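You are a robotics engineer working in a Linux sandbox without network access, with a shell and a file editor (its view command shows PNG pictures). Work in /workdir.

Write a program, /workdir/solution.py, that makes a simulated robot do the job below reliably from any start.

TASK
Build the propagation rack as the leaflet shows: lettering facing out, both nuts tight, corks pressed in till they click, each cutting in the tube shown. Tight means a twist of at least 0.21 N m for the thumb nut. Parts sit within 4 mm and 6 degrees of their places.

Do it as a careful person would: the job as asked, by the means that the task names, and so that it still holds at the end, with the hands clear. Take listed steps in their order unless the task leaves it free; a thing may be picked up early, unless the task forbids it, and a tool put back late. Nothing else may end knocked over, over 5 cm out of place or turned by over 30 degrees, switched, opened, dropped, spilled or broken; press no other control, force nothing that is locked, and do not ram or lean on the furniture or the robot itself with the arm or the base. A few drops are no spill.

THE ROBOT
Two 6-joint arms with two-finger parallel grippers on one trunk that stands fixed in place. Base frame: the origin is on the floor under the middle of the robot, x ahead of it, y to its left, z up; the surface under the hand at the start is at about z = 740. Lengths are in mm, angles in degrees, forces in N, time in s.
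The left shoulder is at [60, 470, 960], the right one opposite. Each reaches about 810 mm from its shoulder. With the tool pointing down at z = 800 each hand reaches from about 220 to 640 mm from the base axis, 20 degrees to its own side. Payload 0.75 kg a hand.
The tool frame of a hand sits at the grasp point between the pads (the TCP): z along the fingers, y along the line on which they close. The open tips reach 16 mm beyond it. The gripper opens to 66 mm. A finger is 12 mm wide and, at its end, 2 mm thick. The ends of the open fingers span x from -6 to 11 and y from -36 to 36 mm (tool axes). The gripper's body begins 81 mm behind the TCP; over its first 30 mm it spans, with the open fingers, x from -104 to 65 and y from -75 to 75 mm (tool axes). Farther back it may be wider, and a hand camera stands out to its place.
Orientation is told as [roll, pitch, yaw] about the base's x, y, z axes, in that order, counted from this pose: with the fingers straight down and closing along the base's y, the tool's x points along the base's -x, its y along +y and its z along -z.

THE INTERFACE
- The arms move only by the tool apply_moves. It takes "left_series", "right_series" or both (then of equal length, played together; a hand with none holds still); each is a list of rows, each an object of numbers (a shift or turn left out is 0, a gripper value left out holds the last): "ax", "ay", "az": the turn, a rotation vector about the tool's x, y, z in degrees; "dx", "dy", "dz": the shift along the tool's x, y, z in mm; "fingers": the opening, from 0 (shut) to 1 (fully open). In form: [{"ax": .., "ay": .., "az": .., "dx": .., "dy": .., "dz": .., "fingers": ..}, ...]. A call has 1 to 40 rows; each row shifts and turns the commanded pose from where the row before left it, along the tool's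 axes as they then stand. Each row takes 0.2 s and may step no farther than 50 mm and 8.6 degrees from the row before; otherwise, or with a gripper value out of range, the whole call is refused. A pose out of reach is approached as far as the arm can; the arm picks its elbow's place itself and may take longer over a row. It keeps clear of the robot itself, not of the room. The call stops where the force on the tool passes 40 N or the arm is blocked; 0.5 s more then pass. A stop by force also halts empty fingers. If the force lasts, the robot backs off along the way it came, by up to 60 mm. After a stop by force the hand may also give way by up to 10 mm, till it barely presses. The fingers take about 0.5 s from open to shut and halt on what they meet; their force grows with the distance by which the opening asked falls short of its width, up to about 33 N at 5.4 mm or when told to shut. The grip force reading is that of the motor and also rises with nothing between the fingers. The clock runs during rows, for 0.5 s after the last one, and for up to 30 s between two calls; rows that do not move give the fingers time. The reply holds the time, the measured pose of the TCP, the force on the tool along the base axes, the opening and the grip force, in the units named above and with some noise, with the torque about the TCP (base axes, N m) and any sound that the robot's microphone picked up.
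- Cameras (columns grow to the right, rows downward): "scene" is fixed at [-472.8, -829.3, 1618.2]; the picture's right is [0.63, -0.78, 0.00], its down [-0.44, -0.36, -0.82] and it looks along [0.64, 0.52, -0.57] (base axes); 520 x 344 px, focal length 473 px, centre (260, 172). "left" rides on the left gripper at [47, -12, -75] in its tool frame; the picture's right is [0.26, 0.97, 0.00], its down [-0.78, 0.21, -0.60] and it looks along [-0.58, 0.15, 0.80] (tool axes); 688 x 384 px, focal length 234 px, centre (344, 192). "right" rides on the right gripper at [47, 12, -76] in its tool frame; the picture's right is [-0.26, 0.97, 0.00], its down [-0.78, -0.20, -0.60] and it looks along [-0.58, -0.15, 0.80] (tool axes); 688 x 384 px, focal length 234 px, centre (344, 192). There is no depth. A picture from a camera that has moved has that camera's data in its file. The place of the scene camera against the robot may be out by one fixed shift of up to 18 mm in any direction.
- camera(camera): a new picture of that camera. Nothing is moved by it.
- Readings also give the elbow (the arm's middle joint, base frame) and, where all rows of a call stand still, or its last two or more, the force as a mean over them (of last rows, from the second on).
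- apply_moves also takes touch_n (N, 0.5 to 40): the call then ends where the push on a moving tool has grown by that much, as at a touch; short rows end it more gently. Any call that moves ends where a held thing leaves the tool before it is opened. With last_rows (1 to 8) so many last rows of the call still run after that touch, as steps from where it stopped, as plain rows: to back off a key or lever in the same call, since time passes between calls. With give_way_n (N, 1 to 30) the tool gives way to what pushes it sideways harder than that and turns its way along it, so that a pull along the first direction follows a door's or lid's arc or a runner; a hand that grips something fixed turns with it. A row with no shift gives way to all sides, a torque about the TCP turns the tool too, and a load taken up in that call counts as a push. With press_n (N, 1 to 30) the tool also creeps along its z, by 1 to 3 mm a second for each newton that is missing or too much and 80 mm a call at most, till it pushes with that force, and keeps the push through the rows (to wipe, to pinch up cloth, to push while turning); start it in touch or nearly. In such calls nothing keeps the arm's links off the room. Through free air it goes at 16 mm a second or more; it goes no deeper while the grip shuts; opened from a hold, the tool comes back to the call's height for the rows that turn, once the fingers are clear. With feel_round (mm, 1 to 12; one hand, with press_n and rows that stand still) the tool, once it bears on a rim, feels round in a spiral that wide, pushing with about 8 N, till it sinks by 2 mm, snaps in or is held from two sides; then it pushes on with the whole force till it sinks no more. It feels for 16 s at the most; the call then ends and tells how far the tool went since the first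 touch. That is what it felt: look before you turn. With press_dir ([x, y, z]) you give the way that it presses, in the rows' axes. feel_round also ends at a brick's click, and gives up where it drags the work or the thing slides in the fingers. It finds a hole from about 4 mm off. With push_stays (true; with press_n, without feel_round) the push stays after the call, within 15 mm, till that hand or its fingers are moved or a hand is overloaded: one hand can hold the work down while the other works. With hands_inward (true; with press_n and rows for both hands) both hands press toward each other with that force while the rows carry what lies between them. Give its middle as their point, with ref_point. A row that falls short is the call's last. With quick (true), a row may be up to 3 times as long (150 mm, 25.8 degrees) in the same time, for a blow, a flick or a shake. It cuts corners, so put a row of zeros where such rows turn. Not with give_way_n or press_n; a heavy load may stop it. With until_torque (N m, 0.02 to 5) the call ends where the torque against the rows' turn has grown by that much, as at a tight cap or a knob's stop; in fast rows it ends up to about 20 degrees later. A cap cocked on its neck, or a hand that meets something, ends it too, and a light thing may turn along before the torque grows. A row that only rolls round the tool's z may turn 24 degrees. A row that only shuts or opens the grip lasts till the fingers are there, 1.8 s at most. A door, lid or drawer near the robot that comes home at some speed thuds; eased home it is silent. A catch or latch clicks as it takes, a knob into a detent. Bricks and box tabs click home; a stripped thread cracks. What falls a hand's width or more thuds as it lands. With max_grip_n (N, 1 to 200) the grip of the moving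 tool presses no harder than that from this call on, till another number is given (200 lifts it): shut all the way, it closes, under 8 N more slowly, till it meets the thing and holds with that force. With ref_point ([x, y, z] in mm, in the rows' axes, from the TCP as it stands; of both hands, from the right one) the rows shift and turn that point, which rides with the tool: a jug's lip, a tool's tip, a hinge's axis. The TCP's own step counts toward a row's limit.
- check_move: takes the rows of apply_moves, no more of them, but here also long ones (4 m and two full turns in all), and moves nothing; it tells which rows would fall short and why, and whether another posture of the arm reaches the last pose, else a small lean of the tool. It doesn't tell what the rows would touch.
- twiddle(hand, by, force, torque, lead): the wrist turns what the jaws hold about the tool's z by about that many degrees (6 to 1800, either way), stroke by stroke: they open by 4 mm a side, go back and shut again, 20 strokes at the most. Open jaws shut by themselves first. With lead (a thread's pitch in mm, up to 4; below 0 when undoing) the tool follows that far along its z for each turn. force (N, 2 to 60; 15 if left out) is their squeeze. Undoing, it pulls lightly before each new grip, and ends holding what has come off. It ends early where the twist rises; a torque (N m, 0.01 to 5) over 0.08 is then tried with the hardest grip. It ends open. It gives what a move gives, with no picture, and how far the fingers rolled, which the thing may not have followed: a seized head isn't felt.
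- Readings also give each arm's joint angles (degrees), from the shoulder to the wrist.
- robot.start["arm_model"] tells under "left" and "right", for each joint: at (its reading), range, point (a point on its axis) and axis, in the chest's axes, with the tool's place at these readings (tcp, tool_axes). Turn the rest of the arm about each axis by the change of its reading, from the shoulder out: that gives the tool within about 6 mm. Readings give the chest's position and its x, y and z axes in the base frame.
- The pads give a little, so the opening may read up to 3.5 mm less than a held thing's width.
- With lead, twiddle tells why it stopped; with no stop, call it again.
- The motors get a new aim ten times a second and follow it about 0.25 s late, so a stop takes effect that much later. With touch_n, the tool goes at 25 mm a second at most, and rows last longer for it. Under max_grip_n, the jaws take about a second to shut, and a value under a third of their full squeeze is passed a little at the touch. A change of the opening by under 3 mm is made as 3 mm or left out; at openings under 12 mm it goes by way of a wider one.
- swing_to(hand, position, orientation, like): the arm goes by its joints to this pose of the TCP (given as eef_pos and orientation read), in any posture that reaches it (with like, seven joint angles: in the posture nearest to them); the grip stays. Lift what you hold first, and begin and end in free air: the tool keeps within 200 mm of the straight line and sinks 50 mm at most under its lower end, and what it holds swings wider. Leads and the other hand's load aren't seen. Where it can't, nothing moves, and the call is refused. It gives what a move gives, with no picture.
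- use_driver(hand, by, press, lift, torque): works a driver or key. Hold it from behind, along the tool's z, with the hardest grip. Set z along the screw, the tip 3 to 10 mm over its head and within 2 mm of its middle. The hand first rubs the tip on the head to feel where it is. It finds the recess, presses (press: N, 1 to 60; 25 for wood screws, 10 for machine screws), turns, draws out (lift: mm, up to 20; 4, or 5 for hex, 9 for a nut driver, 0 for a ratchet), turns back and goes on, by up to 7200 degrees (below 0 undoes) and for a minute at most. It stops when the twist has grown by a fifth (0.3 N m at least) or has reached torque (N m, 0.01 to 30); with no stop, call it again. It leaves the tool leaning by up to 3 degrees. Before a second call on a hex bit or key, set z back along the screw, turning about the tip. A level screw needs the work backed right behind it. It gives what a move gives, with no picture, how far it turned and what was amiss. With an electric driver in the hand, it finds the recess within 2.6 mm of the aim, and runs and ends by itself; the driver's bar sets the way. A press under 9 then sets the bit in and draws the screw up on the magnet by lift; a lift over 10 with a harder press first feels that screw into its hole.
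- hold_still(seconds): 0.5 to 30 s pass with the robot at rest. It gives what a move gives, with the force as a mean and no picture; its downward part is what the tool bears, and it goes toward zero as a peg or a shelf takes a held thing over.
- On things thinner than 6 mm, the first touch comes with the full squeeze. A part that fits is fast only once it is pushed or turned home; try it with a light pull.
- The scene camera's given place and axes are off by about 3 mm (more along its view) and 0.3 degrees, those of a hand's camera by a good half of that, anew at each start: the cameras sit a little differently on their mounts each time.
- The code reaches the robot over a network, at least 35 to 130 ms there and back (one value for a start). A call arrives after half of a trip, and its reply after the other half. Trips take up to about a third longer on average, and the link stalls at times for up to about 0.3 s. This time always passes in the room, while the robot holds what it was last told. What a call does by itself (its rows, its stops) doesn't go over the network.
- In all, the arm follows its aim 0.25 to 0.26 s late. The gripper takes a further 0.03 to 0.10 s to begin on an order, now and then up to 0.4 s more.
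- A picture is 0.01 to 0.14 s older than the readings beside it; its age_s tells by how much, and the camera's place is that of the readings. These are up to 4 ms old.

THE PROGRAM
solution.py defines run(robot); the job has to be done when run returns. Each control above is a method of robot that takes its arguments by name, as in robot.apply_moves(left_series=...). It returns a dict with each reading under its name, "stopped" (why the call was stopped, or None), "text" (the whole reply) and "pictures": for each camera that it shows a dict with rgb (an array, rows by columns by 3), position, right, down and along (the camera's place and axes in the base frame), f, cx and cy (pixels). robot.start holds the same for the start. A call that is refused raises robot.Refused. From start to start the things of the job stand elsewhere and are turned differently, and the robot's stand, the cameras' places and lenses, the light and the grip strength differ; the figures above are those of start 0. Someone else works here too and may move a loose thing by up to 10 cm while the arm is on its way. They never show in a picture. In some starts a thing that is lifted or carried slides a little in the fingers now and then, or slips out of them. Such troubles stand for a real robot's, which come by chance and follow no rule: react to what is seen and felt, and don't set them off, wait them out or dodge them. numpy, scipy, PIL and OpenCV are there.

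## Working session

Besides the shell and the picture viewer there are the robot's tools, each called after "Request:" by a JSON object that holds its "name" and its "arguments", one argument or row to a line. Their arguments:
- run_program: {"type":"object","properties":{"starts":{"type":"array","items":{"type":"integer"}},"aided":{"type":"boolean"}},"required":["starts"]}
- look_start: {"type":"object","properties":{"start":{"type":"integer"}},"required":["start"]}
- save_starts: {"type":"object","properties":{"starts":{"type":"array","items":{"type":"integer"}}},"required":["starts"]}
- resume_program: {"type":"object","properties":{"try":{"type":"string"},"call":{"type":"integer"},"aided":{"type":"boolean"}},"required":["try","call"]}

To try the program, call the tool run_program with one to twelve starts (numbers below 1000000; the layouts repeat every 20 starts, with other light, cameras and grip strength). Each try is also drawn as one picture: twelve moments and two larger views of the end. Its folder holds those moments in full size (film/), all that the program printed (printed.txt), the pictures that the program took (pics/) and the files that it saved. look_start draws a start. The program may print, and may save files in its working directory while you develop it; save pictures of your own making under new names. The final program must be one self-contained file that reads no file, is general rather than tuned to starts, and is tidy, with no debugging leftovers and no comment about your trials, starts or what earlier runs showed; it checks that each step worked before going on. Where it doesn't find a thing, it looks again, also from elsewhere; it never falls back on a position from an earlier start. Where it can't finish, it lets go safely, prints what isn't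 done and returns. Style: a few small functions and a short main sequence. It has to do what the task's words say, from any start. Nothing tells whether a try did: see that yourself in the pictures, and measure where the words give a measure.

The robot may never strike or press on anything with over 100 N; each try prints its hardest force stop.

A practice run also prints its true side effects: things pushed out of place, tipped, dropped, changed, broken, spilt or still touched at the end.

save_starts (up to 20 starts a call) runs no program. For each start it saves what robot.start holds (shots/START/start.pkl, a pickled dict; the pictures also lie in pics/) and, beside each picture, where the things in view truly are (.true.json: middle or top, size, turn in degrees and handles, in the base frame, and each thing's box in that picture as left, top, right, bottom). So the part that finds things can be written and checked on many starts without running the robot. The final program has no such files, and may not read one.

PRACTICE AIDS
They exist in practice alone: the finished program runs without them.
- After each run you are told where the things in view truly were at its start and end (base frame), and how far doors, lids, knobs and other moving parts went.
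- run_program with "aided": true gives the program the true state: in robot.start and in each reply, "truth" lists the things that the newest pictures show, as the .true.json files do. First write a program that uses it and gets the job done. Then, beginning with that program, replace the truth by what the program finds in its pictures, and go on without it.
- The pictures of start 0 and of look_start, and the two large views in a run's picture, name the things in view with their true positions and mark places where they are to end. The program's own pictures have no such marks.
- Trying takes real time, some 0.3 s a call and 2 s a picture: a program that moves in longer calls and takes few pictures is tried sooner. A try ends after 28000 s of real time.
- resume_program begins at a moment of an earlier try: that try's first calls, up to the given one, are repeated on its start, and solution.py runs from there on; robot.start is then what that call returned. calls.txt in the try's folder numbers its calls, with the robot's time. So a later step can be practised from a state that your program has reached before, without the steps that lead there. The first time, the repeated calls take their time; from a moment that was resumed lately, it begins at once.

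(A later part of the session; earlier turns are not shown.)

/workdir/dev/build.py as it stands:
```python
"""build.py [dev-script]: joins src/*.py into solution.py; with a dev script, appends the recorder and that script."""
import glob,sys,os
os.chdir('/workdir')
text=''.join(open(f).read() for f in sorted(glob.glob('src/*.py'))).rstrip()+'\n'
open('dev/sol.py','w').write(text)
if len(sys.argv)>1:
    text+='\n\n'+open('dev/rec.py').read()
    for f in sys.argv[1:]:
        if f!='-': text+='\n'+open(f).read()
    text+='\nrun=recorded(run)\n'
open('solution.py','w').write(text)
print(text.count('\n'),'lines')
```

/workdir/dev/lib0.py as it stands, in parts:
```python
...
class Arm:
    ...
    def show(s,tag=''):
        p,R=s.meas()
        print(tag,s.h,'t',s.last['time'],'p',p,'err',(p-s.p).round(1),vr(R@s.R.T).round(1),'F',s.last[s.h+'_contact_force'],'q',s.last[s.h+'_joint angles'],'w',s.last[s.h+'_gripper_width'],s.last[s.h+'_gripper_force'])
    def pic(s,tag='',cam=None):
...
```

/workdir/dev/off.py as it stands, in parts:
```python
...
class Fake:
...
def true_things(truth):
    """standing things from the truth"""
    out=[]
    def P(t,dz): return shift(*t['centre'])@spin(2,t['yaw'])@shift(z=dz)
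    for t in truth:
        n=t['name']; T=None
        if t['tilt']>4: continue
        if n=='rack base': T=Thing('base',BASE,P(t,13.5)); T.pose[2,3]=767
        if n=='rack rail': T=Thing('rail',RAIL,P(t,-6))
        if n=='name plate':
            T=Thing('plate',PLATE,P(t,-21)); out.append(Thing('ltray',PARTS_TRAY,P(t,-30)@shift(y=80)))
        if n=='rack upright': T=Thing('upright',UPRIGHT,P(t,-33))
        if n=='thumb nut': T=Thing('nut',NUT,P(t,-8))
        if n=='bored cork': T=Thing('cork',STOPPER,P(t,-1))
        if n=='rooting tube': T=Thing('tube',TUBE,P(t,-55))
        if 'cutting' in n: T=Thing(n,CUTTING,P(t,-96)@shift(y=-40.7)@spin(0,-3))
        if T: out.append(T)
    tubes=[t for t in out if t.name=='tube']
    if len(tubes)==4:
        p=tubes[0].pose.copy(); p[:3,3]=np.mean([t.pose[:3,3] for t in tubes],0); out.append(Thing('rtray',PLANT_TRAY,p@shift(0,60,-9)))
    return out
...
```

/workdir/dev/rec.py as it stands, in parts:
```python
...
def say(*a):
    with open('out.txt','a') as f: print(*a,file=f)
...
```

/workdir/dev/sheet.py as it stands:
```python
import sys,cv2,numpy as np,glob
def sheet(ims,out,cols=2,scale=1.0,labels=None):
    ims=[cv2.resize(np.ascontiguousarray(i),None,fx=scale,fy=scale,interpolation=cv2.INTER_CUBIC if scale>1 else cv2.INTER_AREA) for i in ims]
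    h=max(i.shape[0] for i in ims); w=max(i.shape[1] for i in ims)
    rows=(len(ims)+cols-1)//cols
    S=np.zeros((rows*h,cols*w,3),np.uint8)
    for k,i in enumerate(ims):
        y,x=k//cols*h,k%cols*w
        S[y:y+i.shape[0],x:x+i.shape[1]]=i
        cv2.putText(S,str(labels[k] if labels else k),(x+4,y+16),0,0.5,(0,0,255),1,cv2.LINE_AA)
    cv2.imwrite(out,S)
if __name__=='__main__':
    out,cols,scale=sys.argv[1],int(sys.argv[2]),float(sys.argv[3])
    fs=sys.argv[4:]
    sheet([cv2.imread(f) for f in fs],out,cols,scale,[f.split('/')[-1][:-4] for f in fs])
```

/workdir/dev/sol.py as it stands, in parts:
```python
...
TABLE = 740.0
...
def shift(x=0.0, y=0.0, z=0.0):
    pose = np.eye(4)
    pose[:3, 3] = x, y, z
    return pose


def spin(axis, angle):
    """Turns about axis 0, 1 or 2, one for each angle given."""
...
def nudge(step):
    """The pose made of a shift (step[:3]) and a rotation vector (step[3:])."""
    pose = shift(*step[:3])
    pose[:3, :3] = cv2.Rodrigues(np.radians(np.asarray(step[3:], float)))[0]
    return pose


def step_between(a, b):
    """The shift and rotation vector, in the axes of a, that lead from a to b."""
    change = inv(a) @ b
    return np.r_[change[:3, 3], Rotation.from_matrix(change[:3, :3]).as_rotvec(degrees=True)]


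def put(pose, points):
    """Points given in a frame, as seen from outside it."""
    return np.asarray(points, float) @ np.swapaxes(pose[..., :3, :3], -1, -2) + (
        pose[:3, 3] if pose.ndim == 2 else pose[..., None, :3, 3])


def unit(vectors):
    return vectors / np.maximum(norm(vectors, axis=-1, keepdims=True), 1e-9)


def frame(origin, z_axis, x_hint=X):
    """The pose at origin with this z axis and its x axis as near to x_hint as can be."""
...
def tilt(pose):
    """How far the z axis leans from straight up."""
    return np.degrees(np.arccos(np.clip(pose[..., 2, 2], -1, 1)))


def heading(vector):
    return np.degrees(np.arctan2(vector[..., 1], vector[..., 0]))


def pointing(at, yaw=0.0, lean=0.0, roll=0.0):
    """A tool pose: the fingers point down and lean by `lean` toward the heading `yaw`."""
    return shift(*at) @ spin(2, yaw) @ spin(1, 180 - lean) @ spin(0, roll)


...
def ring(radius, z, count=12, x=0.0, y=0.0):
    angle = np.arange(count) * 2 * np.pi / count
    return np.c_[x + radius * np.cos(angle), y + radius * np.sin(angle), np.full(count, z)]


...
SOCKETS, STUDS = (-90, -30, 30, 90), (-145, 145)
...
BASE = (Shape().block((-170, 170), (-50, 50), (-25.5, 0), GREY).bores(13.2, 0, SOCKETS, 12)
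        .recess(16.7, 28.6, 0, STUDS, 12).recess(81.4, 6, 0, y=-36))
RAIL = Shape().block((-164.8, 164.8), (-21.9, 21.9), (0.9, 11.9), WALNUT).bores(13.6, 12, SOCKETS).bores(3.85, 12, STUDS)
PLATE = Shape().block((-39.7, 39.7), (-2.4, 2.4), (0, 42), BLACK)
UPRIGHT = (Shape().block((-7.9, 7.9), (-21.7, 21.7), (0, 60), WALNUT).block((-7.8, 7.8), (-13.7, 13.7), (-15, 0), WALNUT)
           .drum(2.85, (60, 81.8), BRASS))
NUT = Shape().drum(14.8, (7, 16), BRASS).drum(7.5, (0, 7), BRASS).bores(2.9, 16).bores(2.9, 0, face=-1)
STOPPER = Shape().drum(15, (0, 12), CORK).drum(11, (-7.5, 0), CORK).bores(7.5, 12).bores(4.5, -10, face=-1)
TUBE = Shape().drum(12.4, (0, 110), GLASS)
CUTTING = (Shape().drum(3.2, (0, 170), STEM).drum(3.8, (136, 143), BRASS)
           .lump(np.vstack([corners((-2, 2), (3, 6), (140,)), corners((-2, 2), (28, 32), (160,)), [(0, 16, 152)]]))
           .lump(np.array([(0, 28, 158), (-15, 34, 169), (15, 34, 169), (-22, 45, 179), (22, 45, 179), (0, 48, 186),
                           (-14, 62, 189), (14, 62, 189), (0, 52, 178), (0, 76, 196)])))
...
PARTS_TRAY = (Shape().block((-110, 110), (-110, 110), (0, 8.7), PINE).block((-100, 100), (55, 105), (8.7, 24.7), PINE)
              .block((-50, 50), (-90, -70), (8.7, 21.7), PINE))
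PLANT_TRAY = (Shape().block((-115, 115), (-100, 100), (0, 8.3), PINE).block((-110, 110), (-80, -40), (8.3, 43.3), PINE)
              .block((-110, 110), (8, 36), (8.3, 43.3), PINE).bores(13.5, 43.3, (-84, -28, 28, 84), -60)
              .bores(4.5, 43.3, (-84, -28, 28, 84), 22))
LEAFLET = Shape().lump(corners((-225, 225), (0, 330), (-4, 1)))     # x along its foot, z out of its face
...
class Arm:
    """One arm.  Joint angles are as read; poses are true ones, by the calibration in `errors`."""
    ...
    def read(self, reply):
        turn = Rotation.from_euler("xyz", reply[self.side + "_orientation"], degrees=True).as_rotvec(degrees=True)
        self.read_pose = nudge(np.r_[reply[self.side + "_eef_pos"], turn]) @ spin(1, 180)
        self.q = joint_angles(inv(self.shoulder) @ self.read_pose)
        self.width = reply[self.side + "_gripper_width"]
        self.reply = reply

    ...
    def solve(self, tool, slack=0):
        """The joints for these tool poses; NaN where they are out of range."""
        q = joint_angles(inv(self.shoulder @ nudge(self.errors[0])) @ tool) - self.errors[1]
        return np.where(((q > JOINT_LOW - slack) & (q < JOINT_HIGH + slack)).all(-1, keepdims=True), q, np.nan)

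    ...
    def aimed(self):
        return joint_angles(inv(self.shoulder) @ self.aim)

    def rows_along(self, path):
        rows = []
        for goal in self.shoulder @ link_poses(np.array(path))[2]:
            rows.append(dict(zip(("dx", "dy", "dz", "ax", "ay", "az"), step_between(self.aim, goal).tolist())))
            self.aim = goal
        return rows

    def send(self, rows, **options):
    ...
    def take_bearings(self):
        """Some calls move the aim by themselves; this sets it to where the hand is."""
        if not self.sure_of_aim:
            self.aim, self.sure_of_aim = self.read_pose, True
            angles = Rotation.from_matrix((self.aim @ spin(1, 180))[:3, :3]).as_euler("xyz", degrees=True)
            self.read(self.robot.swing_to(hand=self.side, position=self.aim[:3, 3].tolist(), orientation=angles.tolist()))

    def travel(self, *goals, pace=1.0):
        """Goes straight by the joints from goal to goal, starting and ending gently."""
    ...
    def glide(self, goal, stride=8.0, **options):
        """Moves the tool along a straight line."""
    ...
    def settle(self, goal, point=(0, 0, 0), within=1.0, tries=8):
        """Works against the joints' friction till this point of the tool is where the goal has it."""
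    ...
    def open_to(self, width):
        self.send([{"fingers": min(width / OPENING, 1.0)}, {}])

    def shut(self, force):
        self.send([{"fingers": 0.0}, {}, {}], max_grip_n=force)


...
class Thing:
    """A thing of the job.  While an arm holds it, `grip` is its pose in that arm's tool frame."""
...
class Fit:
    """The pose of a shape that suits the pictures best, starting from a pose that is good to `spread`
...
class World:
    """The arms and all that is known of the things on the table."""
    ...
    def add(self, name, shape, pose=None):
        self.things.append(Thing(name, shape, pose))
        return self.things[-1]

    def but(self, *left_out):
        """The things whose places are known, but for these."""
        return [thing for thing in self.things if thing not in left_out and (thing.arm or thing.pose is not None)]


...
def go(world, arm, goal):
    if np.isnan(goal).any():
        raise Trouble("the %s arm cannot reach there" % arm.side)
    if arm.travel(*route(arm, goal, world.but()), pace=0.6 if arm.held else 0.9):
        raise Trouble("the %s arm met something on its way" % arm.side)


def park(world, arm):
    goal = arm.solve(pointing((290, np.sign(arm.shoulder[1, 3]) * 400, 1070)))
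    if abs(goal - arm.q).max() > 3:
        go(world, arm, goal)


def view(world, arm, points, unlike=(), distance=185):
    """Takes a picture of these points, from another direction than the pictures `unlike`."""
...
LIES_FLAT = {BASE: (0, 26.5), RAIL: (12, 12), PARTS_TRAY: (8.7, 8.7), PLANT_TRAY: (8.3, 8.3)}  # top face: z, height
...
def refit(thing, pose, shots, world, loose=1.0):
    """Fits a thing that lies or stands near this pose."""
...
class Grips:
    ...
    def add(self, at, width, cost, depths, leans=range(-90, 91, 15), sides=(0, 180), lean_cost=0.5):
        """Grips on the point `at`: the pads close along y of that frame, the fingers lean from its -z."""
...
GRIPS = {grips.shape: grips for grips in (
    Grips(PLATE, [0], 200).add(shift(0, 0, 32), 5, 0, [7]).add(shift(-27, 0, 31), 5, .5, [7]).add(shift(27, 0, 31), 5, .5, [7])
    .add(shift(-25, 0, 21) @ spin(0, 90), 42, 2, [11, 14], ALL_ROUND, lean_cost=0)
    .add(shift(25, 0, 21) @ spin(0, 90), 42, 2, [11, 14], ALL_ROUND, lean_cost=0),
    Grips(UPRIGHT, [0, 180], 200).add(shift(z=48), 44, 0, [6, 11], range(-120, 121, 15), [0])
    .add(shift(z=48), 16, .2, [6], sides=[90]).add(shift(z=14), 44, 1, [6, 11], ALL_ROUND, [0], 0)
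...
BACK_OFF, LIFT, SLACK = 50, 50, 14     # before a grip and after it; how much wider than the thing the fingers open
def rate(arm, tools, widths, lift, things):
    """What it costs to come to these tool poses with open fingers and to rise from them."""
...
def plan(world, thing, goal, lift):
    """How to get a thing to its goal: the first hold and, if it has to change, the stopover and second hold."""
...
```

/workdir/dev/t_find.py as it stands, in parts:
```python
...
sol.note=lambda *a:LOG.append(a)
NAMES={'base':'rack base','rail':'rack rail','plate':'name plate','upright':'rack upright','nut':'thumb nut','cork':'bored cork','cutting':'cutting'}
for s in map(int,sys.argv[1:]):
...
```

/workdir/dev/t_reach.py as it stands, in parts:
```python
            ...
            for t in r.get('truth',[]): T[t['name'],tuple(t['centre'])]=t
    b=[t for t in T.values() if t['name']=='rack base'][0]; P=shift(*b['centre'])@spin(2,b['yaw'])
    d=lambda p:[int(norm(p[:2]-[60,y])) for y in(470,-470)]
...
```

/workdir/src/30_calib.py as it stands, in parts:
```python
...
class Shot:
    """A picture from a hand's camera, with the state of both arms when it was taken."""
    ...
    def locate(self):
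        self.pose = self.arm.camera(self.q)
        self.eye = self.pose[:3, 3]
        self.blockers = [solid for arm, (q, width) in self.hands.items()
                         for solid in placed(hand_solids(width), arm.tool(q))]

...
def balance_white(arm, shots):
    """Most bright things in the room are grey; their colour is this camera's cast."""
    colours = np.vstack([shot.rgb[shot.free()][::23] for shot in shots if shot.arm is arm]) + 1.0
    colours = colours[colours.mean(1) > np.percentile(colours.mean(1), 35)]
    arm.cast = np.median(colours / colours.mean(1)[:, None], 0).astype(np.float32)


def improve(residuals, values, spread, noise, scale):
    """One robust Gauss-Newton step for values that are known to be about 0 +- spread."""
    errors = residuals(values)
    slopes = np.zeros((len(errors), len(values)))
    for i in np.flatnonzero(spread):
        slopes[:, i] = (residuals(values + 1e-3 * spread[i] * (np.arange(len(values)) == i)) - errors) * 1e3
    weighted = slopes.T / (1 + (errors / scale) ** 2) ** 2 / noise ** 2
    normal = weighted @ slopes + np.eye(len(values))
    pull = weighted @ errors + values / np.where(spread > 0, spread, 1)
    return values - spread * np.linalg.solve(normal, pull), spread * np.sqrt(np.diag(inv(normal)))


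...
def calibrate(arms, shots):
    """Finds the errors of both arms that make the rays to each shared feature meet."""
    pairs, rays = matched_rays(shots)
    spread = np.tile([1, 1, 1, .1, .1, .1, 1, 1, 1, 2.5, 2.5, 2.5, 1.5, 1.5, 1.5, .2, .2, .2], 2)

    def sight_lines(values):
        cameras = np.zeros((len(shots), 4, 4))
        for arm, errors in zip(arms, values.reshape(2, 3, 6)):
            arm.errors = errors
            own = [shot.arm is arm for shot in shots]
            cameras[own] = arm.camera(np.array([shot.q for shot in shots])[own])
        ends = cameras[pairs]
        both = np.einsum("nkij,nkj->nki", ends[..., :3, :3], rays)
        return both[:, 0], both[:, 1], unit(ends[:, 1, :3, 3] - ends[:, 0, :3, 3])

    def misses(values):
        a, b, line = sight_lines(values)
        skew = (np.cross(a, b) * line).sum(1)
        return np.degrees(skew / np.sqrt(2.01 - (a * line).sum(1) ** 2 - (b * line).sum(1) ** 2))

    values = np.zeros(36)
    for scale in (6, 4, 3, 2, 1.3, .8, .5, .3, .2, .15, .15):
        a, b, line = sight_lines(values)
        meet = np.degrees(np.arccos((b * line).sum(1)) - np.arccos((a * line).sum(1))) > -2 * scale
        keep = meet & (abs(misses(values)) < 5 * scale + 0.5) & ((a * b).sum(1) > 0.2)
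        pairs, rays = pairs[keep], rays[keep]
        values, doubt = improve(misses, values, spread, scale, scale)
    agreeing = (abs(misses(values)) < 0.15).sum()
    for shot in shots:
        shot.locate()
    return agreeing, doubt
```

```bash
cd /workdir && python3 - <<'E'
p='src/30_calib.py'; s=open(p).read()
s=s.replace('''    """Finds the errors of both arms that make the rays to each shared feature meet."""''','''    """Finds the errors of both arms that make the rays to each shared feature meet; gives those features' places."""''')
s=s.replace('''        return both[:, 0], both[:, 1], unit(ends[:, 1, :3, 3] - ends[:, 0, :3, 3])

    def misses(values):
        a, b, line = sight_lines(values)
''','''        return both[:, 0], both[:, 1], unit(ends[:, 1, :3, 3] - ends[:, 0, :3, 3]), ends[..., :3, 3]

    def misses(values):
        a, b, line, _ = sight_lines(values)
''')
s=s.replace('''        a, b, line = sight_lines(values)
        meet''','''        a, b, line, _ = sight_lines(values)
        meet''')
s=s.replace('''        values, doubt = improve(misses, values, spread, scale, scale)
    agreeing = (abs(misses(values)) < 0.15).sum()
    for shot in shots:
        shot.locate()
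    return agreeing, doubt
''','''        values = improve(misses, values, spread, scale)
    a, b, _, eyes = sight_lines(values)
    for shot in shots:
        shot.locate()
    across = np.cross(a, b)
    depth = (np.cross(eyes[:, 1] - eyes[:, 0], b) * across).sum(1) / (across ** 2).sum(1)
    return (eyes[:, 0] + a * depth[:, None])[(abs(misses(values)) < 0.15) & (norm(across, axis=1) > 0.15)]
''')
s=s.replace("def improve(residuals, values, spread, noise, scale):","def improve(residuals, values, spread, scale):").replace("** 2 / noise ** 2","** 2 / scale ** 2")
s=s.replace("    return values - spread * np.linalg.solve(normal, pull), spread * np.sqrt(np.diag(inv(normal)))","    return values - spread * np.linalg.solve(normal, pull)")
open(p,'w').write(s)
E
cat > src/55_survey.py <<'E'
# ---------------------------------------------------------------- the first look round

ROUND_TRIP = [(300, 330, 985, 0, 0, 0), (400, 400, 985, -90, 10, 0), (420, 330, 1000, 0, 22, -15), (400, 220, 985, -80, 15, 10),
              (500, 280, 1020, -160, 5, 0), (440, 100, 1020, -170, 0, -15), (380, 60, 1000, -80, 25, 0),
              (330, -20, 985, -30, 12, 15), (420, 80, 1000, -10, 25, 0), (310, 130, 985, 0, 8, -12), (380, 60, 985, 75, 12, 0),
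              (400, 200, 985, 70, 8, 15)]     # x, y, z, yaw, lean and roll of the left hand; the right one mirrors them


def look_round(world):
    """Takes pictures from all round the table, with one arm after the other."""
    shots = []
    for arm, side in zip(world.arms, (1, -1)):
        park(world, arm.other)
        for x, y, z, yaw, lean, roll in ROUND_TRIP:
            arm.travel(arm.solve(pointing((x, side * y, z), side * yaw, lean, side * roll), 4))
            shots.append(Shot(arm))
        balance_white(arm, shots)
    park(world, world.arms[1])
    return shots


def leaflet_pose(features):
    """The leaflet leans back by 30 degrees and holds most of the features above the table."""
    features = features[(features[:, 2] > TABLE + 30) & (norm(features[:, :2], axis=1) < 1000)]
    poses = spin(2, np.arange(-135, -45, 0.5)) @ spin(0, 60)
    depths = np.sort(features @ poses[:, :3, 2].T, 0).T
    counts = np.array([np.searchsorted(row, row + 5) - np.arange(len(row)) for row in depths])
    best, first = np.unravel_index(counts.argmax(), counts.shape)
    local = put(inv(poses[best]), features)
    local = local[abs(local[:, 2] - depths[best, first] - 2.5) < 3]
    local = local[abs(local[:, 0] - np.median(local[:, 0])) < 300]
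    pose = poses[best] @ shift(np.percentile(local[:, 0], [0.5, 99.5]).mean(), 0, np.median(local[:, 2]))
    return pose @ shift(y=(TABLE - pose[2, 3]) / pose[2, 1])


def level(world, shots):
    """The calibration leaves the height and the slope of the table open; the things that lie flat tell them."""
    flat = [thing for thing in world.but() if thing.shape in LIES_FLAT]
    feet = np.vstack([put(thing.pose, ring(25, LIES_FLAT[thing.shape][0] - LIES_FLAT[thing.shape][1], 4)) for thing in flat])
    middle = feet.mean(0)
    up = np.linalg.svd(feet - middle)[2][2]
    change = shift(*middle[:2], TABLE) @ inv(frame(middle, up * np.sign(up[2])))
    for arm in world.arms:
        arm.errors[0] = step_between(arm.shoulder, change @ arm.shoulder @ nudge(arm.errors[0]))
    for thing in world.but(world.things[0]):
        thing.pose = change @ thing.pose
    for shot in shots:
        shot.locate()


E
cat > dev/x_exp.py <<'E'
def note(*a): say(*[np.round(x,2) if isinstance(x,(float,np.floating)) else x for x in a])
def txt(arm):
    r=arm.reply; return ' '.join(l for l in r['text'].split('\n') if not re.match(r'(left|right|chest|time)',l))[:400]+' F %s w %.1f t %.0f'%(r.get(arm.side+'_mean force',r[arm.side+'_contact_force']),arm.width,r['time'])
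import re
def setup(robot):
    W=World(robot); shots=look_round(W); F=calibrate(W.arms,shots); W.add('leaflet',LEAFLET,leaflet_pose(F))
    T={}
    for n,k,r in REC.log:
        for t in r.get('truth',[]): T[t['name'],tuple(t['centre'])]=t
    W.things+=true_things(T.values())
    for t in W.things:
        if t.shape in LIES_FLAT: t.pose=Fit(t.shape,t.pose,shots[::2],[4,4,3,.3,.3,.7],W.but(t)).pose
    level(W,shots)
    b=[t for t in W.things if t.name=='base'][0]; tb=[t for t in true_things(T.values()) if t.name=='base'][0]; G=b.pose@inv(tb.pose)
    for t in W.things[2:]:
        if t.shape not in LIES_FLAT: t.pose=G@t.pose
        f=refit(t,t.pose,shots,W.things,.6); t.pose=f.pose
    return W
def true_things(truth):
    out=[]
    def P(t,dz): return shift(*t['centre'])@spin(2,t['yaw'])@shift(z=dz)
    for t in truth:
        n=t['name']; T=None
        if t['tilt']>4: continue
        if n=='rack base': T=Thing('base',BASE,P(t,13.5)); T.pose[2,3]=767
        if n=='rack rail': T=Thing('rail',RAIL,P(t,-6))
        if n=='name plate':
            T=Thing('plate',PLATE,P(t,-21)); out.append(Thing('ltray',PARTS_TRAY,P(t,-30)@shift(y=80)))
        if n=='rack upright': T=Thing('upright',UPRIGHT,P(t,-33))
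        if n=='thumb nut': T=Thing('nut',NUT,P(t,-8))
        if n=='bored cork': T=Thing('cork',STOPPER,P(t,-1))
        if n=='rooting tube': T=Thing('tube',TUBE,P(t,-55))
        if 'cutting' in n: T=Thing(n,CUTTING,P(t,-96)@shift(y=-40.7)@spin(0,-3))
        if T: out.append(T)
    tubes=[t for t in out if t.name=='tube']
    if len(tubes)==4:
        p=tubes[0].pose.copy(); p[:3,3]=np.mean([t.pose[:3,3] for t in tubes],0); out.append(Thing('rtray',PLANT_TRAY,p@shift(0,60,-9)))
    return out
def in_hand(W,arm,shots,spread):
    t=arm.held; tool=arm.tool(); f=Fit(t.shape,tool@t.grip,shots,spread,W.but(t),tool@shift(2,0,8))
    note('  in hand',f.step,f.match,f.seen,'doubt',f.doubt); t.grip=inv(tool)@f.pose
def take(W,thing,hold):
    arm=hold.arm; park(W,arm.other); arm.open_to(66)
    shots=[view(W,arm,put(thing.pose,thing.shape.skin[::3]))]
    go(W,arm,arm.solve(thing.pose@hold.tool@shift(z=-BACK_OFF))); shots.append(Shot(arm))
    f=refit(thing,thing.pose,shots,W.things,.6); note('take',thing.name,arm.side,'lean',tilt(thing.pose@hold.tool@spin(0,180)),f.step,f.match,f.seen); thing.pose=f.pose
    tool=thing.pose@hold.tool
    arm.open_to(hold.width+SLACK); arm.glide(tool); e0=step_between(tool,arm.tool()); arm.settle(tool,within=1.3); e=step_between(tool,arm.tool())
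    arm.shut(GRIPS[thing.shape].force); note('  miss',e0[:3],e[:3],'after',step_between(tool,arm.tool())[:3],txt(arm),arm.reply[arm.side+'_gripper_force'])
    thing.arm,arm.held=arm,thing; thing.grip=shift(-e[0],0,-e[2])@inv(hold.tool); thing.hold=hold
    arm.glide(shift(z=LIFT)@arm.tool()); note('  lifted',txt(arm))
def let_go(W,arm):
    t=arm.held; t.pose=arm.tool()@t.grip; t.arm=arm.held=None
    arm.open_to(t.hold.width+SLACK); arm.glide(arm.tool()@shift(z=-BACK_OFF)); arm.open_to(66)
def fetch(W,thing,goal,lift):
    for _ in range(2):
        c,a,p,b=plan(W,thing,goal,lift); take(W,thing,a); arm=a.arm
        if b is None: return arm
        note('relay',p[:3,3]); go(W,arm,arm.solve(shift(z=30)@p@inv(thing.grip)))
        in_hand(W,arm,[Shot(arm)],[1,.5,1,.5,2,.5]); t=p@inv(thing.grip); arm.glide(shift(z=4)@t); arm.settle(shift(z=4)@t)
        arm.glide(shift(z=-2)@t,2); note('  down',step_between(t,arm.tool())); let_go(W,arm)
def best_goal(W,arm,goal,lift):
    t=arm.held; poses=goal@GRIPS[t.shape].turns; c=rate(arm,poses@inv(t.grip),np.full(len(poses),t.hold.width),lift,W.but(t)); return poses[c.argmin()]
def line_up(W,arm,goal_of,hosts,height,tip):
    t=arm.held; turn=inv(goal_of())@best_goal(W,arm,goal_of(),height); go(W,arm,arm.solve(shift(z=height)@goal_of()@turn@inv(t.grip)))
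    pts=put(goal_of(),np.vstack([ring(10,tip+height-10,6),ring(10,tip+height+10,6)]))
    s=view(W,arm.other,pts,[Shot(arm)]); shots=[Shot(arm)]+([s] if s else [])
    for h in hosts:
        f=refit(h,h.pose,shots,W.things,.5); note('  host',h.name,f.step,f.match,f.seen); h.pose=f.pose
    for sh in shots:
        h=hosts[0]; f=Fit(h.shape,h.pose,[sh],[.8,.8,.8,.1,.1,.1],W.but(h),shift(*pts.mean(0))); note('  anchor',f.step,f.match,f.seen)
        sh.pose=h.pose@inv(f.pose)@sh.pose; sh.eye=sh.pose[:3,3]
    in_hand(W,arm,shots,[1.5,1,1.5,.7,2,.7])
    return goal_of()@turn
def insert(W,arm,goal,entry,tip,force,feel=4):
    t=arm.held; tool=goal@inv(t.grip); point=put(t.grip,[0,0,tip]); off=lambda:step_between(goal,arm.tool()@t.grip@shift(z=tip)@shift(z=-tip))
    arm.glide(shift(z=entry+4)@tool,4); arm.settle(shift(z=entry+4)@tool,point,.8); note('  above',off())
    down=(-arm.tool()[2,:3]).tolist()
    arm.send([{}]*5,press_n=force,feel_round=feel,press_dir=down); note('  felt',off(),txt(arm))
    arm.send([{}]*3); note('  rest',off(),txt(arm))
    return off()
def check(W,t,arm):
    shots=[Shot(arm),Shot(arm.other)]; f=refit(t,t.pose,shots,W.things,.6); t.pose=f.pose; note('  check',f.step,f.match,f.seen); return f
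E
cat > dev/x_1.py <<'E'
def run(robot):
    W=setup(robot); N=lambda n:[t for t in W.things if t.name==n]; base=N('base')[0]
    g=lambda:base.pose@shift(0,-36,-10)
    arm=fetch(W,N('plate')[0],g(),30); goal=line_up(W,arm,g,[base],25,0); insert(W,arm,goal,10,0,12); let_go(W,arm); check(W,N('plate')[0],arm); park(W,arm.other)
    note('plate at',step_between(base.pose,N('plate')[0].pose))
    for u,x in zip(sorted(N('upright'),key=lambda t:-t.pose[1,3]),STUDS):
        g=lambda:base.pose@shift(x,12,0)
        arm=fetch(W,u,g(),35); goal=line_up(W,arm,g,[base],30,-15); insert(W,arm,goal,15,-15,15); let_go(W,arm); check(W,u,arm); park(W,arm.other)
        note('upright at',step_between(base.pose,u.pose))
    ups=N('upright'); rail=N('rail')[0]
    def g():
        a,b=[put(u.pose,[0,0,80]) for u in ups]; p=frame((a+b)/2,Z,b-a); p[2,3]=base.pose[2,3]+60; return p
    arm=fetch(W,rail,g(),38); goal=line_up(W,arm,g,ups,36,0); insert(W,arm,goal,22,0,12); let_go(W,arm); check(W,rail,arm); park(W,arm.other)
    note('rail at',step_between(base.pose,rail.pose))
    pickle.dump([(t.name,t.pose) for t in W.things]+[(a.side,a.errors,a.cast) for a in W.arms],open('state.pkl','wb'))
E
python3 dev/build.py dev/x_exp.py dev/x_1.py
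```

```text
1283 lines
```

Request:
{"name": "run_program", "arguments": {
  "starts": [0,7],
  "aided": true
}}

```text
start 0: the program ran to its end; ended at 395 s after 217 calls; force stops 0; side effects: none; picture: runs/012_start0/film.png
truly, at the start (base frame, mm): rack base middle [401.0, -90.0, 753.0], turned -86.0 degrees; rack rail middle [258.0, -56.0, 746.0], turned -96.0 degrees; name plate middle [285.0, 255.0, 770.0], turned -90.0 degrees; rack upright middle [445.0, 305.0, 798.0], turned -90.0 degrees; rack upright middle [445.0, 205.0, 798.0], turned -90.0 degrees; rooting tube middle [306.0, -325.0, 804.0], turned -90.0 degrees; green cutting middle [426.0, -437.0, 845.0], turned -90.0 degrees; rooting tube middle [306.0, -381.0, 804.0], turned -90.0 degrees; pink cutting middle [425.0, -325.0, 845.0], turned -90.0 degrees; rooting tube middle [306.0, -437.0, 804.0], turned -90.0 degrees; white cutting middle [426.0, -493.0, 845.0], turned -90.0 degrees; rooting tube middle [307.0, -493.0, 804.0], turned -90.0 degrees; purple cutting middle [425.0, -381.0, 845.0], turned -90.0 degrees; thumb nut middle [388.0, 263.0, 757.0], turned -88.0 degrees; thumb nut middle [268.0, 181.0, 757.0], turned -69.0 degrees; bored cork middle [335.0, 336.0, 760.0], turned -90.0 degrees
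truly, at the end (base frame, mm): rack base middle [401.0, -90.0, 753.0], turned -86.0 degrees; rack rail middle [421.0, -92.0, 782.0], turned -87.0 degrees; name plate middle [365.0, -93.0, 772.0], turned -86.0 degrees; rack upright middle [388.0, 120.0, 764.0], turned 94.0 degrees; rack upright middle [419.0, -276.0, 775.0], turned -142.0 degrees; rooting tube middle [306.0, -325.0, 804.0], turned -90.0 degrees; green cutting middle [426.0, -437.0, 845.0], turned -90.0 degrees; rooting tube middle [306.0, -381.0, 804.0], turned -90.0 degrees; pink cutting middle [425.0, -325.0, 845.0], turned -90.0 degrees; rooting tube middle [306.0, -437.0, 804.0], turned -90.0 degrees; white cutting middle [426.0, -493.0, 845.0], turned -90.0 degrees; rooting tube middle [307.0, -493.0, 804.0], turned -90.0 degrees; purple cutting middle [425.0, -381.0, 845.0], turned -90.0 degrees; thumb nut middle [377.0, 269.0, 757.0], turned -88.0 degrees; thumb nut middle [259.0, 185.0, 757.0], turned -68.0 degrees; bored cork middle [323.0, 341.0, 760.0], turned -89.0 degrees

start 7: the program ran to its end; ended at 387 s after 217 calls; force stops 0; side effects: none; picture: runs/012_start7/film.png
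truly, at the start (base frame, mm): rack base middle [397.0, -58.0, 753.0], turned -93.0 degrees; rack rail middle [271.0, -88.0, 746.0], turned -85.0 degrees; name plate middle [285.0, 255.0, 770.0], turned -90.0 degrees; rack upright middle [445.0, 305.0, 798.0], turned -90.0 degrees; rack upright middle [445.0, 205.0, 798.0], turned -90.0 degrees; rooting tube middle [279.0, -320.0, 804.0], turned -88.0 degrees; green cutting middle [403.0, -427.0, 845.0], turned -88.0 degrees; rooting tube middle [281.0, -376.0, 804.0], turned -88.0 degrees; pink cutting middle [399.0, -315.0, 845.0], turned -88.0 degrees; rooting tube middle [283.0, -432.0, 804.0], turned -88.0 degrees; white cutting middle [405.0, -483.0, 845.0], turned -88.0 degrees; rooting tube middle [286.0, -488.0, 804.0], turned -88.0 degrees; purple cutting middle [401.0, -371.0, 845.0], turned -88.0 degrees; thumb nut middle [380.0, 262.0, 757.0], turned 93.0 degrees; thumb nut middle [393.0, 182.0, 757.0], turned -102.0 degrees; bored cork middle [335.0, 336.0, 760.0], turned -90.0 degrees
truly, at the end (base frame, mm): rack base middle [397.0, -58.0, 753.0], turned -93.0 degrees; rack rail middle [411.0, -59.0, 791.0], turned -92.0 degrees; name plate middle [361.0, -56.0, 780.0], turned -92.0 degrees; rack upright middle [404.0, 141.0, 774.0], turned 87.0 degrees; rack upright middle [393.0, -263.0, 765.0], turned 87.0 degrees; rooting tube middle [279.0, -320.0, 804.0], turned -88.0 degrees; green cutting middle [403.0, -427.0, 845.0], turned -88.0 degrees; rooting tube middle [281.0, -376.0, 804.0], turned -88.0 degrees; pink cutting middle [399.0, -315.0, 845.0], turned -88.0 degrees; rooting tube middle [283.0, -432.0, 804.0], turned -88.0 degrees; white cutting middle [405.0, -483.0, 845.0],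 turned -88.0 degrees; rooting tube middle [286.0, -488.0, 804.0], turned -88.0 degrees; purple cutting middle [401.0, -371.0, 845.0], turned -88.0 degrees; thumb nut middle [369.0, 268.0, 757.0], turned 94.0 degrees; thumb nut middle [383.0, 188.0, 757.0], turned -101.0 degrees; bored cork middle [323.0, 341.0, 760.0], turned -89.0 degrees
```

```bash
cd /workdir && cat runs/012_start0/out.txt | sed 's/  */ /g; s/\[ /[/g'
```

```text
take plate left lean 29.85 [0.08 -0.23 0.16 0.2 -0.23 0.34] 0.66 98.4
 miss [3.71 -3.25 3.35] [0.63 -0.85 1.05] after [0.28 -0.42 0.71] F [1.02, -0.2, -1.54] w 3.8 t 106 33.1
 lifted F [0.7, 0.1, -4.4] w 3.8 t 109
 host base [-0.59 -0.01 -0.09 -0.04 -0.05 0.07] 0.75 75.56
 anchor [-0.04 0.03 0.04 -0. 0. 0. ] 0.76 74.07
 in hand [-0.57 0.03 -0.2 -0.19 -0.08 -0.03] 0.88 60.82 doubt [0.14 0.28 1.08 0.23 0.55 0.33]
 above [-1.85 -1.67 10.39 -0.56 0.36 0.06]
 felt [3.32 -0.28 -6.54 0.62 -3.01 0.03] the left tool went since the first touch: [-1.1, 0.4, -14.8] stopped in row 5 (left hand): it sank and bears again, or is held from two sides; the commanded pose is now the measured one F [-1.79, 4.12, 8.13] w 3.8 t 133
 rest [3.32 -0.43 -6.61 0.45 -3.12 0.01] F [1.76, -3.06, 1.04] w 3.8 t 134
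 check [-1.07 -0.07 0.06 0.15 -0.02 -0.72] 0.54 103.5
plate at [2.26 -36.45 -16.62 0.62 -3.13 -0.71]
take upright left lean 0.59 [-0.12 -0.83 0.04 0.34 -0.78 -0.28] 0.83 147.52
 miss [0.83 -5.41 6.01] [0.6 0.19 -0.22] after [-0.23 1.08 -1.05] F [1.69, -0.61, -1.19] w 42.8 t 155 32.3
 lifted F [-0.7, -0.3, -5.9] w 42.8 t 157
 host base [-0.04 0.1 0.87 -0.2 0.29 -0.18] 0.61 328.91
 anchor [-0.34 -0.1 -0.55 -0.05 0.01 0.03] 0.76 193.73
 anchor [0.74 -1.41 -0.22 -0.1 -0.02 0.07] 0.71 133.37
 in hand [-0.2 1.31 -0.67 0.05 -0.01 -0.18] 0.77 200.07 doubt [0.13 0.08 0.22 0.17 0.18 0.31]
 above [-0.46 -0.47 18.72 -0.12 0.17 -0.03]
 felt [7.66 5.96 14.34 1.72 -3.12 1.21] the left tool went since the first touch: [0.8, 0.1, 0.0] F [-0.53, 0.4, 9.51] w 42.8 t 197
 rest [7.46 5.87 14.24 1.72 -3.12 1.21] F [1.78, -2.59, 8.07] w 42.8 t 198
 check [-0.85 0.45 -0.35 0.06 -0.06 -0.97] 0.07 225.5
upright at [-138.35 18.34 13.86 1.81 -3.17 0.23]
take upright left lean 0.41 [-2.35 -3.41 0. 0.42 -1.16 0.3 ] 0.92 149.82
 miss [1.06 -4.99 8.8 ] [0.46 0.03 0.08] after [0.45 0.13 -0.02] F [-0.01, 0.47, -0.2] w 42.8 t 225 32.9
 lifted F [-0.8, -0.2, -6.3] w 42.8 t 227
relay [303.78 -12.29 755. ]
 in hand [1.3 0.27 0.05 0.3 0.46 0.01] 0.75 134.31 doubt [0.22 0.12 0.39 0.18 0.19 0.34]
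 down [-0.05 -0.62 1.47 0.03 -0.06 0.02]
take upright right lean 14.94 [-0.47 1.61 0.15 -0.11 0.51 0.43] 0.77 243.04
 miss [4.96 -6.37 11. ] [0.59 -0.48 1.09] after [0.38 -0.39 1.14] F [-0.45, 0.77, 4.79] w 42.8 t 278 33.2
 lifted F [-0.5, -1.5, -4.9] w 42.8 t 281
 host base [0.36 -0.68 -0.5 0.04 -0.13 0.12] 0.68 212.12
 anchor [-0.93 -0.46 0. -0. 0. 0. ] 0.57 40.64
 anchor [0.16 0.12 -0.11 -0.01 -0.01 0.01] 0.77 169.48
 in hand [4.46 1.87 3.66 -0.47 -0.28 0.12] 0.77 250.95 doubt [0.15 0.08 0.22 0.22 0.2 0.38]
 above [-0.42 -0.11 18.61 0.04 -0.06 -0.02]
 felt [1.2 -5.95 14.74 -1.27 0.12 -0.88] the right tool went since the first touch: [0.4, -1.0, -0.6] F [-1.13, -0.9, 9.74] w 42.8 t 319
 rest [1.39 -6.07 14.74 -1.27 0.12 -0.88] F [-6.2, -8.06, 9.09] w 42.8 t 320
 check [-1.43 -0.15 0.95 0.48 -0.84 0.73] 0.17 251.61
upright at [144.59 17.94 15.7 1.12 -1.26 179.85]
take rail right lean 0.15 [-0.05 1.32 -0.75 -0.02 -0.11 0.02] 0.61 290.55
 miss [5.41 1.9 2.4 ] [0.07 0.02 0.7 ] after [0.82 1.08 0.76] F [-0.52, -0.75, 1.54] w 43.2 t 349 33.0
 lifted F [0.3, -0.5, -6.6] w 43.2 t 351
 host upright [0.14 0.09 -0.25 -0.04 0.17 0.01] 0.07 48.07
 host upright [0.14 0.62 -1.54 0.26 0.19 0.03] 0.2 72.84
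 anchor [0.02 -0. -0. -0. -0. -0. ] 0.06 8.3
 anchor [0.03 -0.02 -0. 0. -0. -0. ] 0.07 40.0
 in hand [-0.68 -3.66 -0.32 1.03 -0.86 -0.02] 0.8 187.69 doubt [0.16 0.1 0.23 0.38 0.11 0.09]
 above [-0.22 -0.46 21.75 -0.37 -0.25 -0.05]
 felt [0.76 5.44 -47.99 0.75 0.26 -0.5 ] F [0.0, 0.76, 3.35] w 43.2 t 383
 rest [0.86 5.44 -48.19 0.75 0.26 -0.5 ] F [-1.26, -0.73, 3.5] w 43.2 t 385
 check [1.66 -1.07 -3.13 -0.06 -0.46 0.89] 0.5 243.58
rail at [4.06 21.55 8.77 0.99 -0.31 0.27]
cpu 15.3 calls 217
```

```bash
cd /workdir && cat > dev/t_lag3.py <<'E'
from off import *
R=Fake(sys.argv[1]); a=Arm(R,sys.argv[2]); lo,hi=map(int,sys.argv[3:5])
for i,(name,k,r) in enumerate(R.log):
    if name=='swing_to' and k['hand']==a.side:
        a.aim=a.read_pose; a.read(r); tag='SWING'
    elif name=='apply_moves' and a.side+'_series' in k:
        rows=k[a.side+'_series']
        for row in rows: a.aim=a.aim@nudge([row.get(x,0) for x in("dx","dy","dz","ax","ay","az")])
        a.read(r); tag='%d %s'%(len(rows),' '.join(x for x in k if 'series' not in x))
        if r['stopped'] or 'press_n' in k: a.aim=a.read_pose
    else:
        if not isinstance(r,str) and 'left_eef_pos' in r: a.read(r)
        continue
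    if lo<=i<hi: print(i,tag,'pos',a.read_pose[:3,3].round(1),'aim-pos',(a.aim-a.read_pose)[:3,3].round(1),'lag',(a.aimed()-a.q).round(1),'F',np.round(r[a.side+'_contact_force']))
E
cd dev; python3 t_lag3.py ../runs/012_start0 left 0 112 | sed 's/  */ /g; s/\[ /[/g' | awk 'NR<5||NR>14'
```

```text
3 SWING pos [336.7 109.3 1022. ] aim-pos [-0.4 0.3 3.5] lag [-0. -0.4 -0. 0.1 0. -0. ] F [0. -1. 4.]
4 9 pos [297.9 331.7 980.7] aim-pos [1.4 -0.1 4.6] lag [0.1 -0.8 -0.2 -0. -0.2 -0. ] F [6. -5. 2.]
6 16 pos [397.4 399. 977.1] aim-pos [5.2 1.6 7.2] lag [0.5 -0.3 -1. -0.3 0. 0.5] F [-8. 1. -3.]
8 18 pos [417.7 331.5 992.4] aim-pos [2.6 -3.2 6.8] lag [-0.3 -0.4 -0.7 0.3 -0.1 -0.1] F [-2. 2. 1.]
55 2 pos [286.8 400.8 1065.5] aim-pos [1.2 0.3 4.4] lag [0. -0.5 -0.5 0.1 -0.1 0.3] F [1. -1. -0.]
56 11 pos [291.9 250.6 845.4] aim-pos [-0.4 -0.9 1.8] lag [-0.2 -0.2 -0.1 0.1 0.3 -0.1] F [2. -0. 3.]
58 24 pos [281.8 285.3 826.1] aim-pos [1.6 2.2 -0.6] lag [0.6 0.1 0.1 -0.5 -0. 0.9] F [1. -2. 4.]
60 2 pos [281.5 286.1 825.5] aim-pos [1.9 1.4 0. ] lag [0.5 0.1 0. -0.6 0. 0.9] F [1. -0. 2.]
61 7 pos [282.4 264.5 779.4] aim-pos [4.3 -3.2 3.7] lag [-0.2 -0.4 -0.6 0.4 -0. -0.2] F [-4. 4. 5.]
62 2 pos [283.9 263.7 780.3] aim-pos [7.2 -4. 9. ] lag [0. -1.4 -0.6 0.4 0.1 -0.3] F [1. 0. -4.]
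63 2 pos [284.8 262.9 783.1] aim-pos [5.8 -2.3 9.1] lag [0.1 -1.7 -0.1 -0. 0. -0.3] F [-0. -0. -5.]
64 3 max_grip_n pos [285.2 262.8 783.6] aim-pos [5.4 -2.2 8.6] lag [0.2 -1.5 -0.2 0.1 0.2 -0.2] F [1. -1. -1.]
65 8 pos [283.6 261.4 829.9] aim-pos [5.9 -3.9 9.4] lag [0.3 -1.1 -0.9 0.3 0.9 0.3] F [1. 0. -4.]
66 22 pos [364.1 -90.6 806.5] aim-pos [4.9 -4.3 12.9] lag [0.1 -0.8 -0.5 -0. -0.5 0. ] F [-7. 11. 4.]
69 3 pos [365.8 -92.1 805.1] aim-pos [0.7 -1.5 7.1] lag [0. -0.7 0.2 -0.4 -0.3 0.5] F [6. -9. 6.]
70 2 pos [366. -92.3 805.3] aim-pos [1.5 -3.1 13.3] lag [-0. -1.2 0.1 -0.1 -0.3 0.3] F [6. -8. 2.]
71 2 pos [366. -92.3 805.3] aim-pos [2.2 -5.5 19.8] lag [-0.1 -1.6 -0.2 -0.1 -0.2 0. ] F [4. -6. -2.]
72 2 pos [365.6 -92.2 805.5] aim-pos [3.1 -7. 24.2] lag [-0.1 -1.9 -0.5 -0. -0.3 0. ] F [4. -6. -3.]
73 2 pos [365.4 -92.6 805.9] aim-pos [4.2 -7.9 27.6] lag [-0.1 -2. -0.7 0.1 -0.2 0. ] F [2. -3. -3.]
74 2 pos [367.7 -93.8 807.5] aim-pos [2.7 -7.5 28.7] lag [-0.1 -2.2 -0.6 -0.3 0.2 0.1] F [6. -9. -4.]
75 2 pos [366.7 -93.1 807.2] aim-pos [1.2 -5.9 26.5] lag [-0.1 -2.3 -0.1 -0.4 0.2 0.1] F [7. -9. -4.]
76 2 pos [366. -92.3 806.3] aim-pos [1.5 -6.5 27.6] lag [-0.1 -2.4 -0.1 -0.5 0.1 0.1] F [9. -13. -5.]
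77 2 pos [365.2 -92.3 806.5] aim-pos [3.1 -7.7 29.4] lag [-0.1 -2.4 -0.4 -0. -0.2 -0. ] F [6. -11. -5.]
78 5 press_n feel_round press_dir pos [367. -94.3 789.5] aim-pos [0. 0. 0.] lag [0. 0. 0. 0. 0. 0.] F [1. -3. -0.]
79 3 pos [367. -94.2 789.4] aim-pos [0. -0.1 0.1] lag [-0.1 -0. -0. 0.4 -0. -0.3] F [3. -3. 1.]
80 2 pos [367. -93.2 789.2] aim-pos [0. -1.1 0.3] lag [-0.1 -0. 0.1 -0.4 -0.5 0.2] F [-2. 6. 0.]
81 8 pos [363.1 -65.7 823.6] aim-pos [2.8 1.4 10.1] lag [0.2 -1.2 0.3 0.5 0.3 -0.4] F [7. -12. -5.]
82 2 pos [363.1 -65.2 823.9] aim-pos [2.8 0.9 9.8] lag [0.3 -1. 0.1 0.4 0.4 -0.1] F [7. -11. -4.]
85 2 pos [363.2 -64.9 823.9] aim-pos [2.7 0.6 9.8] lag [0.2 -1. 0. 0.4 0.4 -0.2] F [6. -11. -4.]
86 SWING pos [361.5 -62.6 816.9] aim-pos [1.7 -2.3 7. ] lag [-0. -0.6 -0. -0.3 -0.4 -0. ] F [-1. 1. 2.]
87 18 pos [456. 317.1 875.6] aim-pos [2.8 3.5 13. ] lag [0.5 -1.7 -0. 0.1 0.3 0.4] F [11. -4. -3.]
89 6 pos [442.7 299.8 857.4] aim-pos [0.8 -1.2 11.3] lag [-0. -1.9 0.6 -0.2 -0.4 0.9] F [9. -3. -2.]
91 2 pos [442.8 300.1 857.4] aim-pos [0.7 -1.5 11.3] lag [-0. -1.9 0.6 -0.3 -0.5 0.6] F [9. -5. -2.]
92 6 pos [439.1 301.1 812. ] aim-pos [2.8 1.8 1.4] lag [0.4 -0.2 -0. -0.1 -0.4 0.3] F [1. -1. 4.]
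93 2 pos [441.4 302.6 811.9] aim-pos [7.4 -0.8 10.3] lag [0.4 -1. -0.7 -0.2 0. 0.3] F [1. -1. -2.]
94 2 pos [441.1 302.5 812.7] aim-pos [10.5 -4.7 16.7] lag [0.1 -1.7 -1.1 -0.2 -0.1 0.4] F [-1. 0. -5.]
95 2 pos [444.7 301. 818.4] aim-pos [9.6 -5.3 16.1] lag [-0.1 -1.7 -0.8 -0.3 -0.4 0.4] F [-2. 1. -6.]
96 3 max_grip_n pos [445.6 300.2 819.3] aim-pos [8.7 -4.5 15.2] lag [-0. -1.6 -0.8 -0.2 -0.2 0.2] F [4. -2. 0.]
97 8 pos [439.3 302.7 857.8] aim-pos [8.2 -4. 16.6] lag [-0. -1.6 -1.1 -0. 0.1 -0.1] F [-1. -0. -6.]
98 24 pos [396.6 53.5 834.3] aim-pos [7.1 -4.4 11.8] lag [0.3 -0.5 -1.3 -0. 0. 0.2] F [-9. 10. 2.]
103 4 pos [399.2 51.3 834.3] aim-pos [4.2 -4.9 7.7] lag [0. -0.4 -0.8 0. -0.4 0.2] F [-7. 9. 5.]
104 2 pos [401.5 48.6 836. ] aim-pos [4.3 -5.6 13. ] lag [-0. -0.9 -0.9 0. -0.2 0.1] F [-5. 6. -1.]
105 2 pos [400.7 49.6 836.1] aim-pos [4.7 -6.6 16.7] lag [-0.1 -1.2 -1. 0. -0.2 -0. ] F [-5. 5. -2.]
106 2 pos [402. 48.1 836.4] aim-pos [4. -6.1 19.3] lag [-0.1 -1.6 -0.9 0. 0.1 -0.1] F [0. -1. -2.]
107 2 pos [402.1 47.9 836.6] aim-pos [3.1 -5.3 20.9] lag [-0.1 -1.9 -0.6 -0. 0.2 -0.1] F [6. -6. -4.]
108 2 pos [399.9 50.3 835.1] aim-pos [3.1 -5.3 21.2] lag [-0.1 -2. -0.5 0. 0.1 -0.1] F [8. -8. -4.]
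109 2 pos [400. 50.2 835.5] aim-pos [4.9 -7.5 24.2] lag [-0.1 -2. -1.1 0. 0.1 -0.1] F [2. -2. -5.]
110 2 pos [400.6 49.5 836.3] aim-pos [5.7 -8.3 25.3] lag [-0.1 -1.8 -1.5 -0. 0.4 -0.1] F [3. -4. -4.]
111 2 pos [401.4 48.3 839. ] aim-pos [5.6 -7.7 22.5] lag [-0. -1.7 -1.3 -0. 0. -0.1] F [-3. 3. -4.]
```

View /workdir/runs/012_start0/film.png

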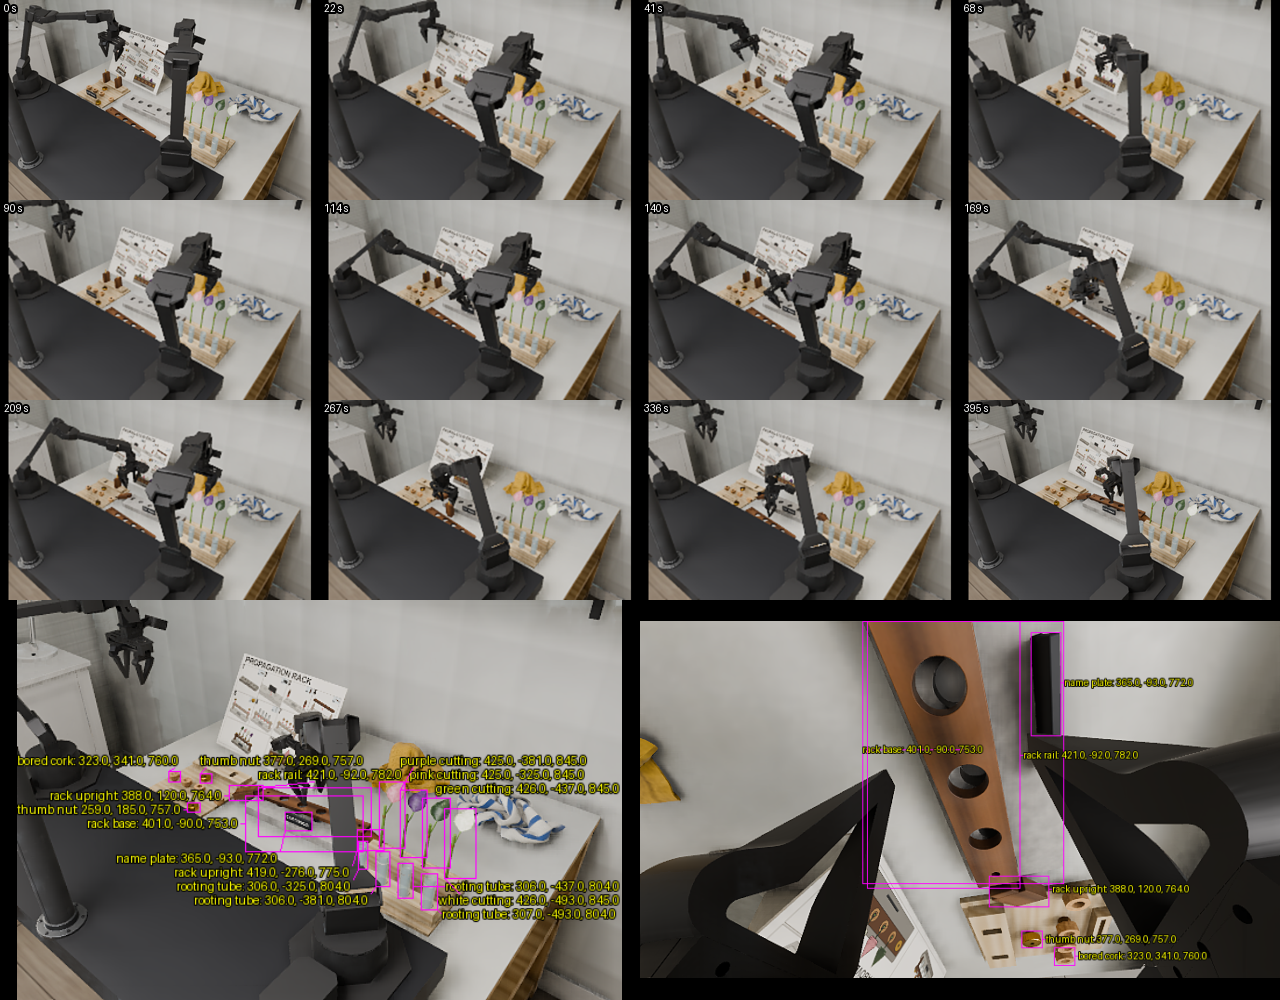

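```bash
cd /workdir && cat > dev/x_fine.py <<'E'
def run(robot):
    W=World(robot); D=[]; rng=np.random.default_rng(1)
    for a,s in zip(W.arms,(1,-1)):
        park(W,a.other); a.take_bearings(); n=0
        while n<26:
            p=rng.uniform([270,-170,900],[470,300,1000]) if s>0 else rng.uniform([270,-170,900],[470,170,1000])
            q=a.solve(pointing(p,heading(p-a.shoulder[:3,3])+rng.normal(0,30),rng.uniform(0,50),rng.normal(0,10)))
            if np.isnan(q).any(): continue
            n+=1; q0=a.q.copy(); a.travel(q); D.append((s,0,q0,a.q.copy(),a.aimed()))
            for k in range(3):
                q0=a.q.copy(); aim=a.aimed(); d=rng.choice([-1,1],6)*rng.uniform(2.5,3.2,6)*[.6,1,1,.7,.7,.7]; d[2]=abs(d[2])*-np.sign(d[1])
                a.send(a.rows_along([aim+d*f for f in(.25,.5,.75,1)])+[{}]); D.append((s,1,q0,a.q.copy(),a.aimed()))
    pickle.dump(D,open('D.pkl','wb'))
E
python3 dev/build.py dev/x_fine.py
```

```text
1197 lines
```

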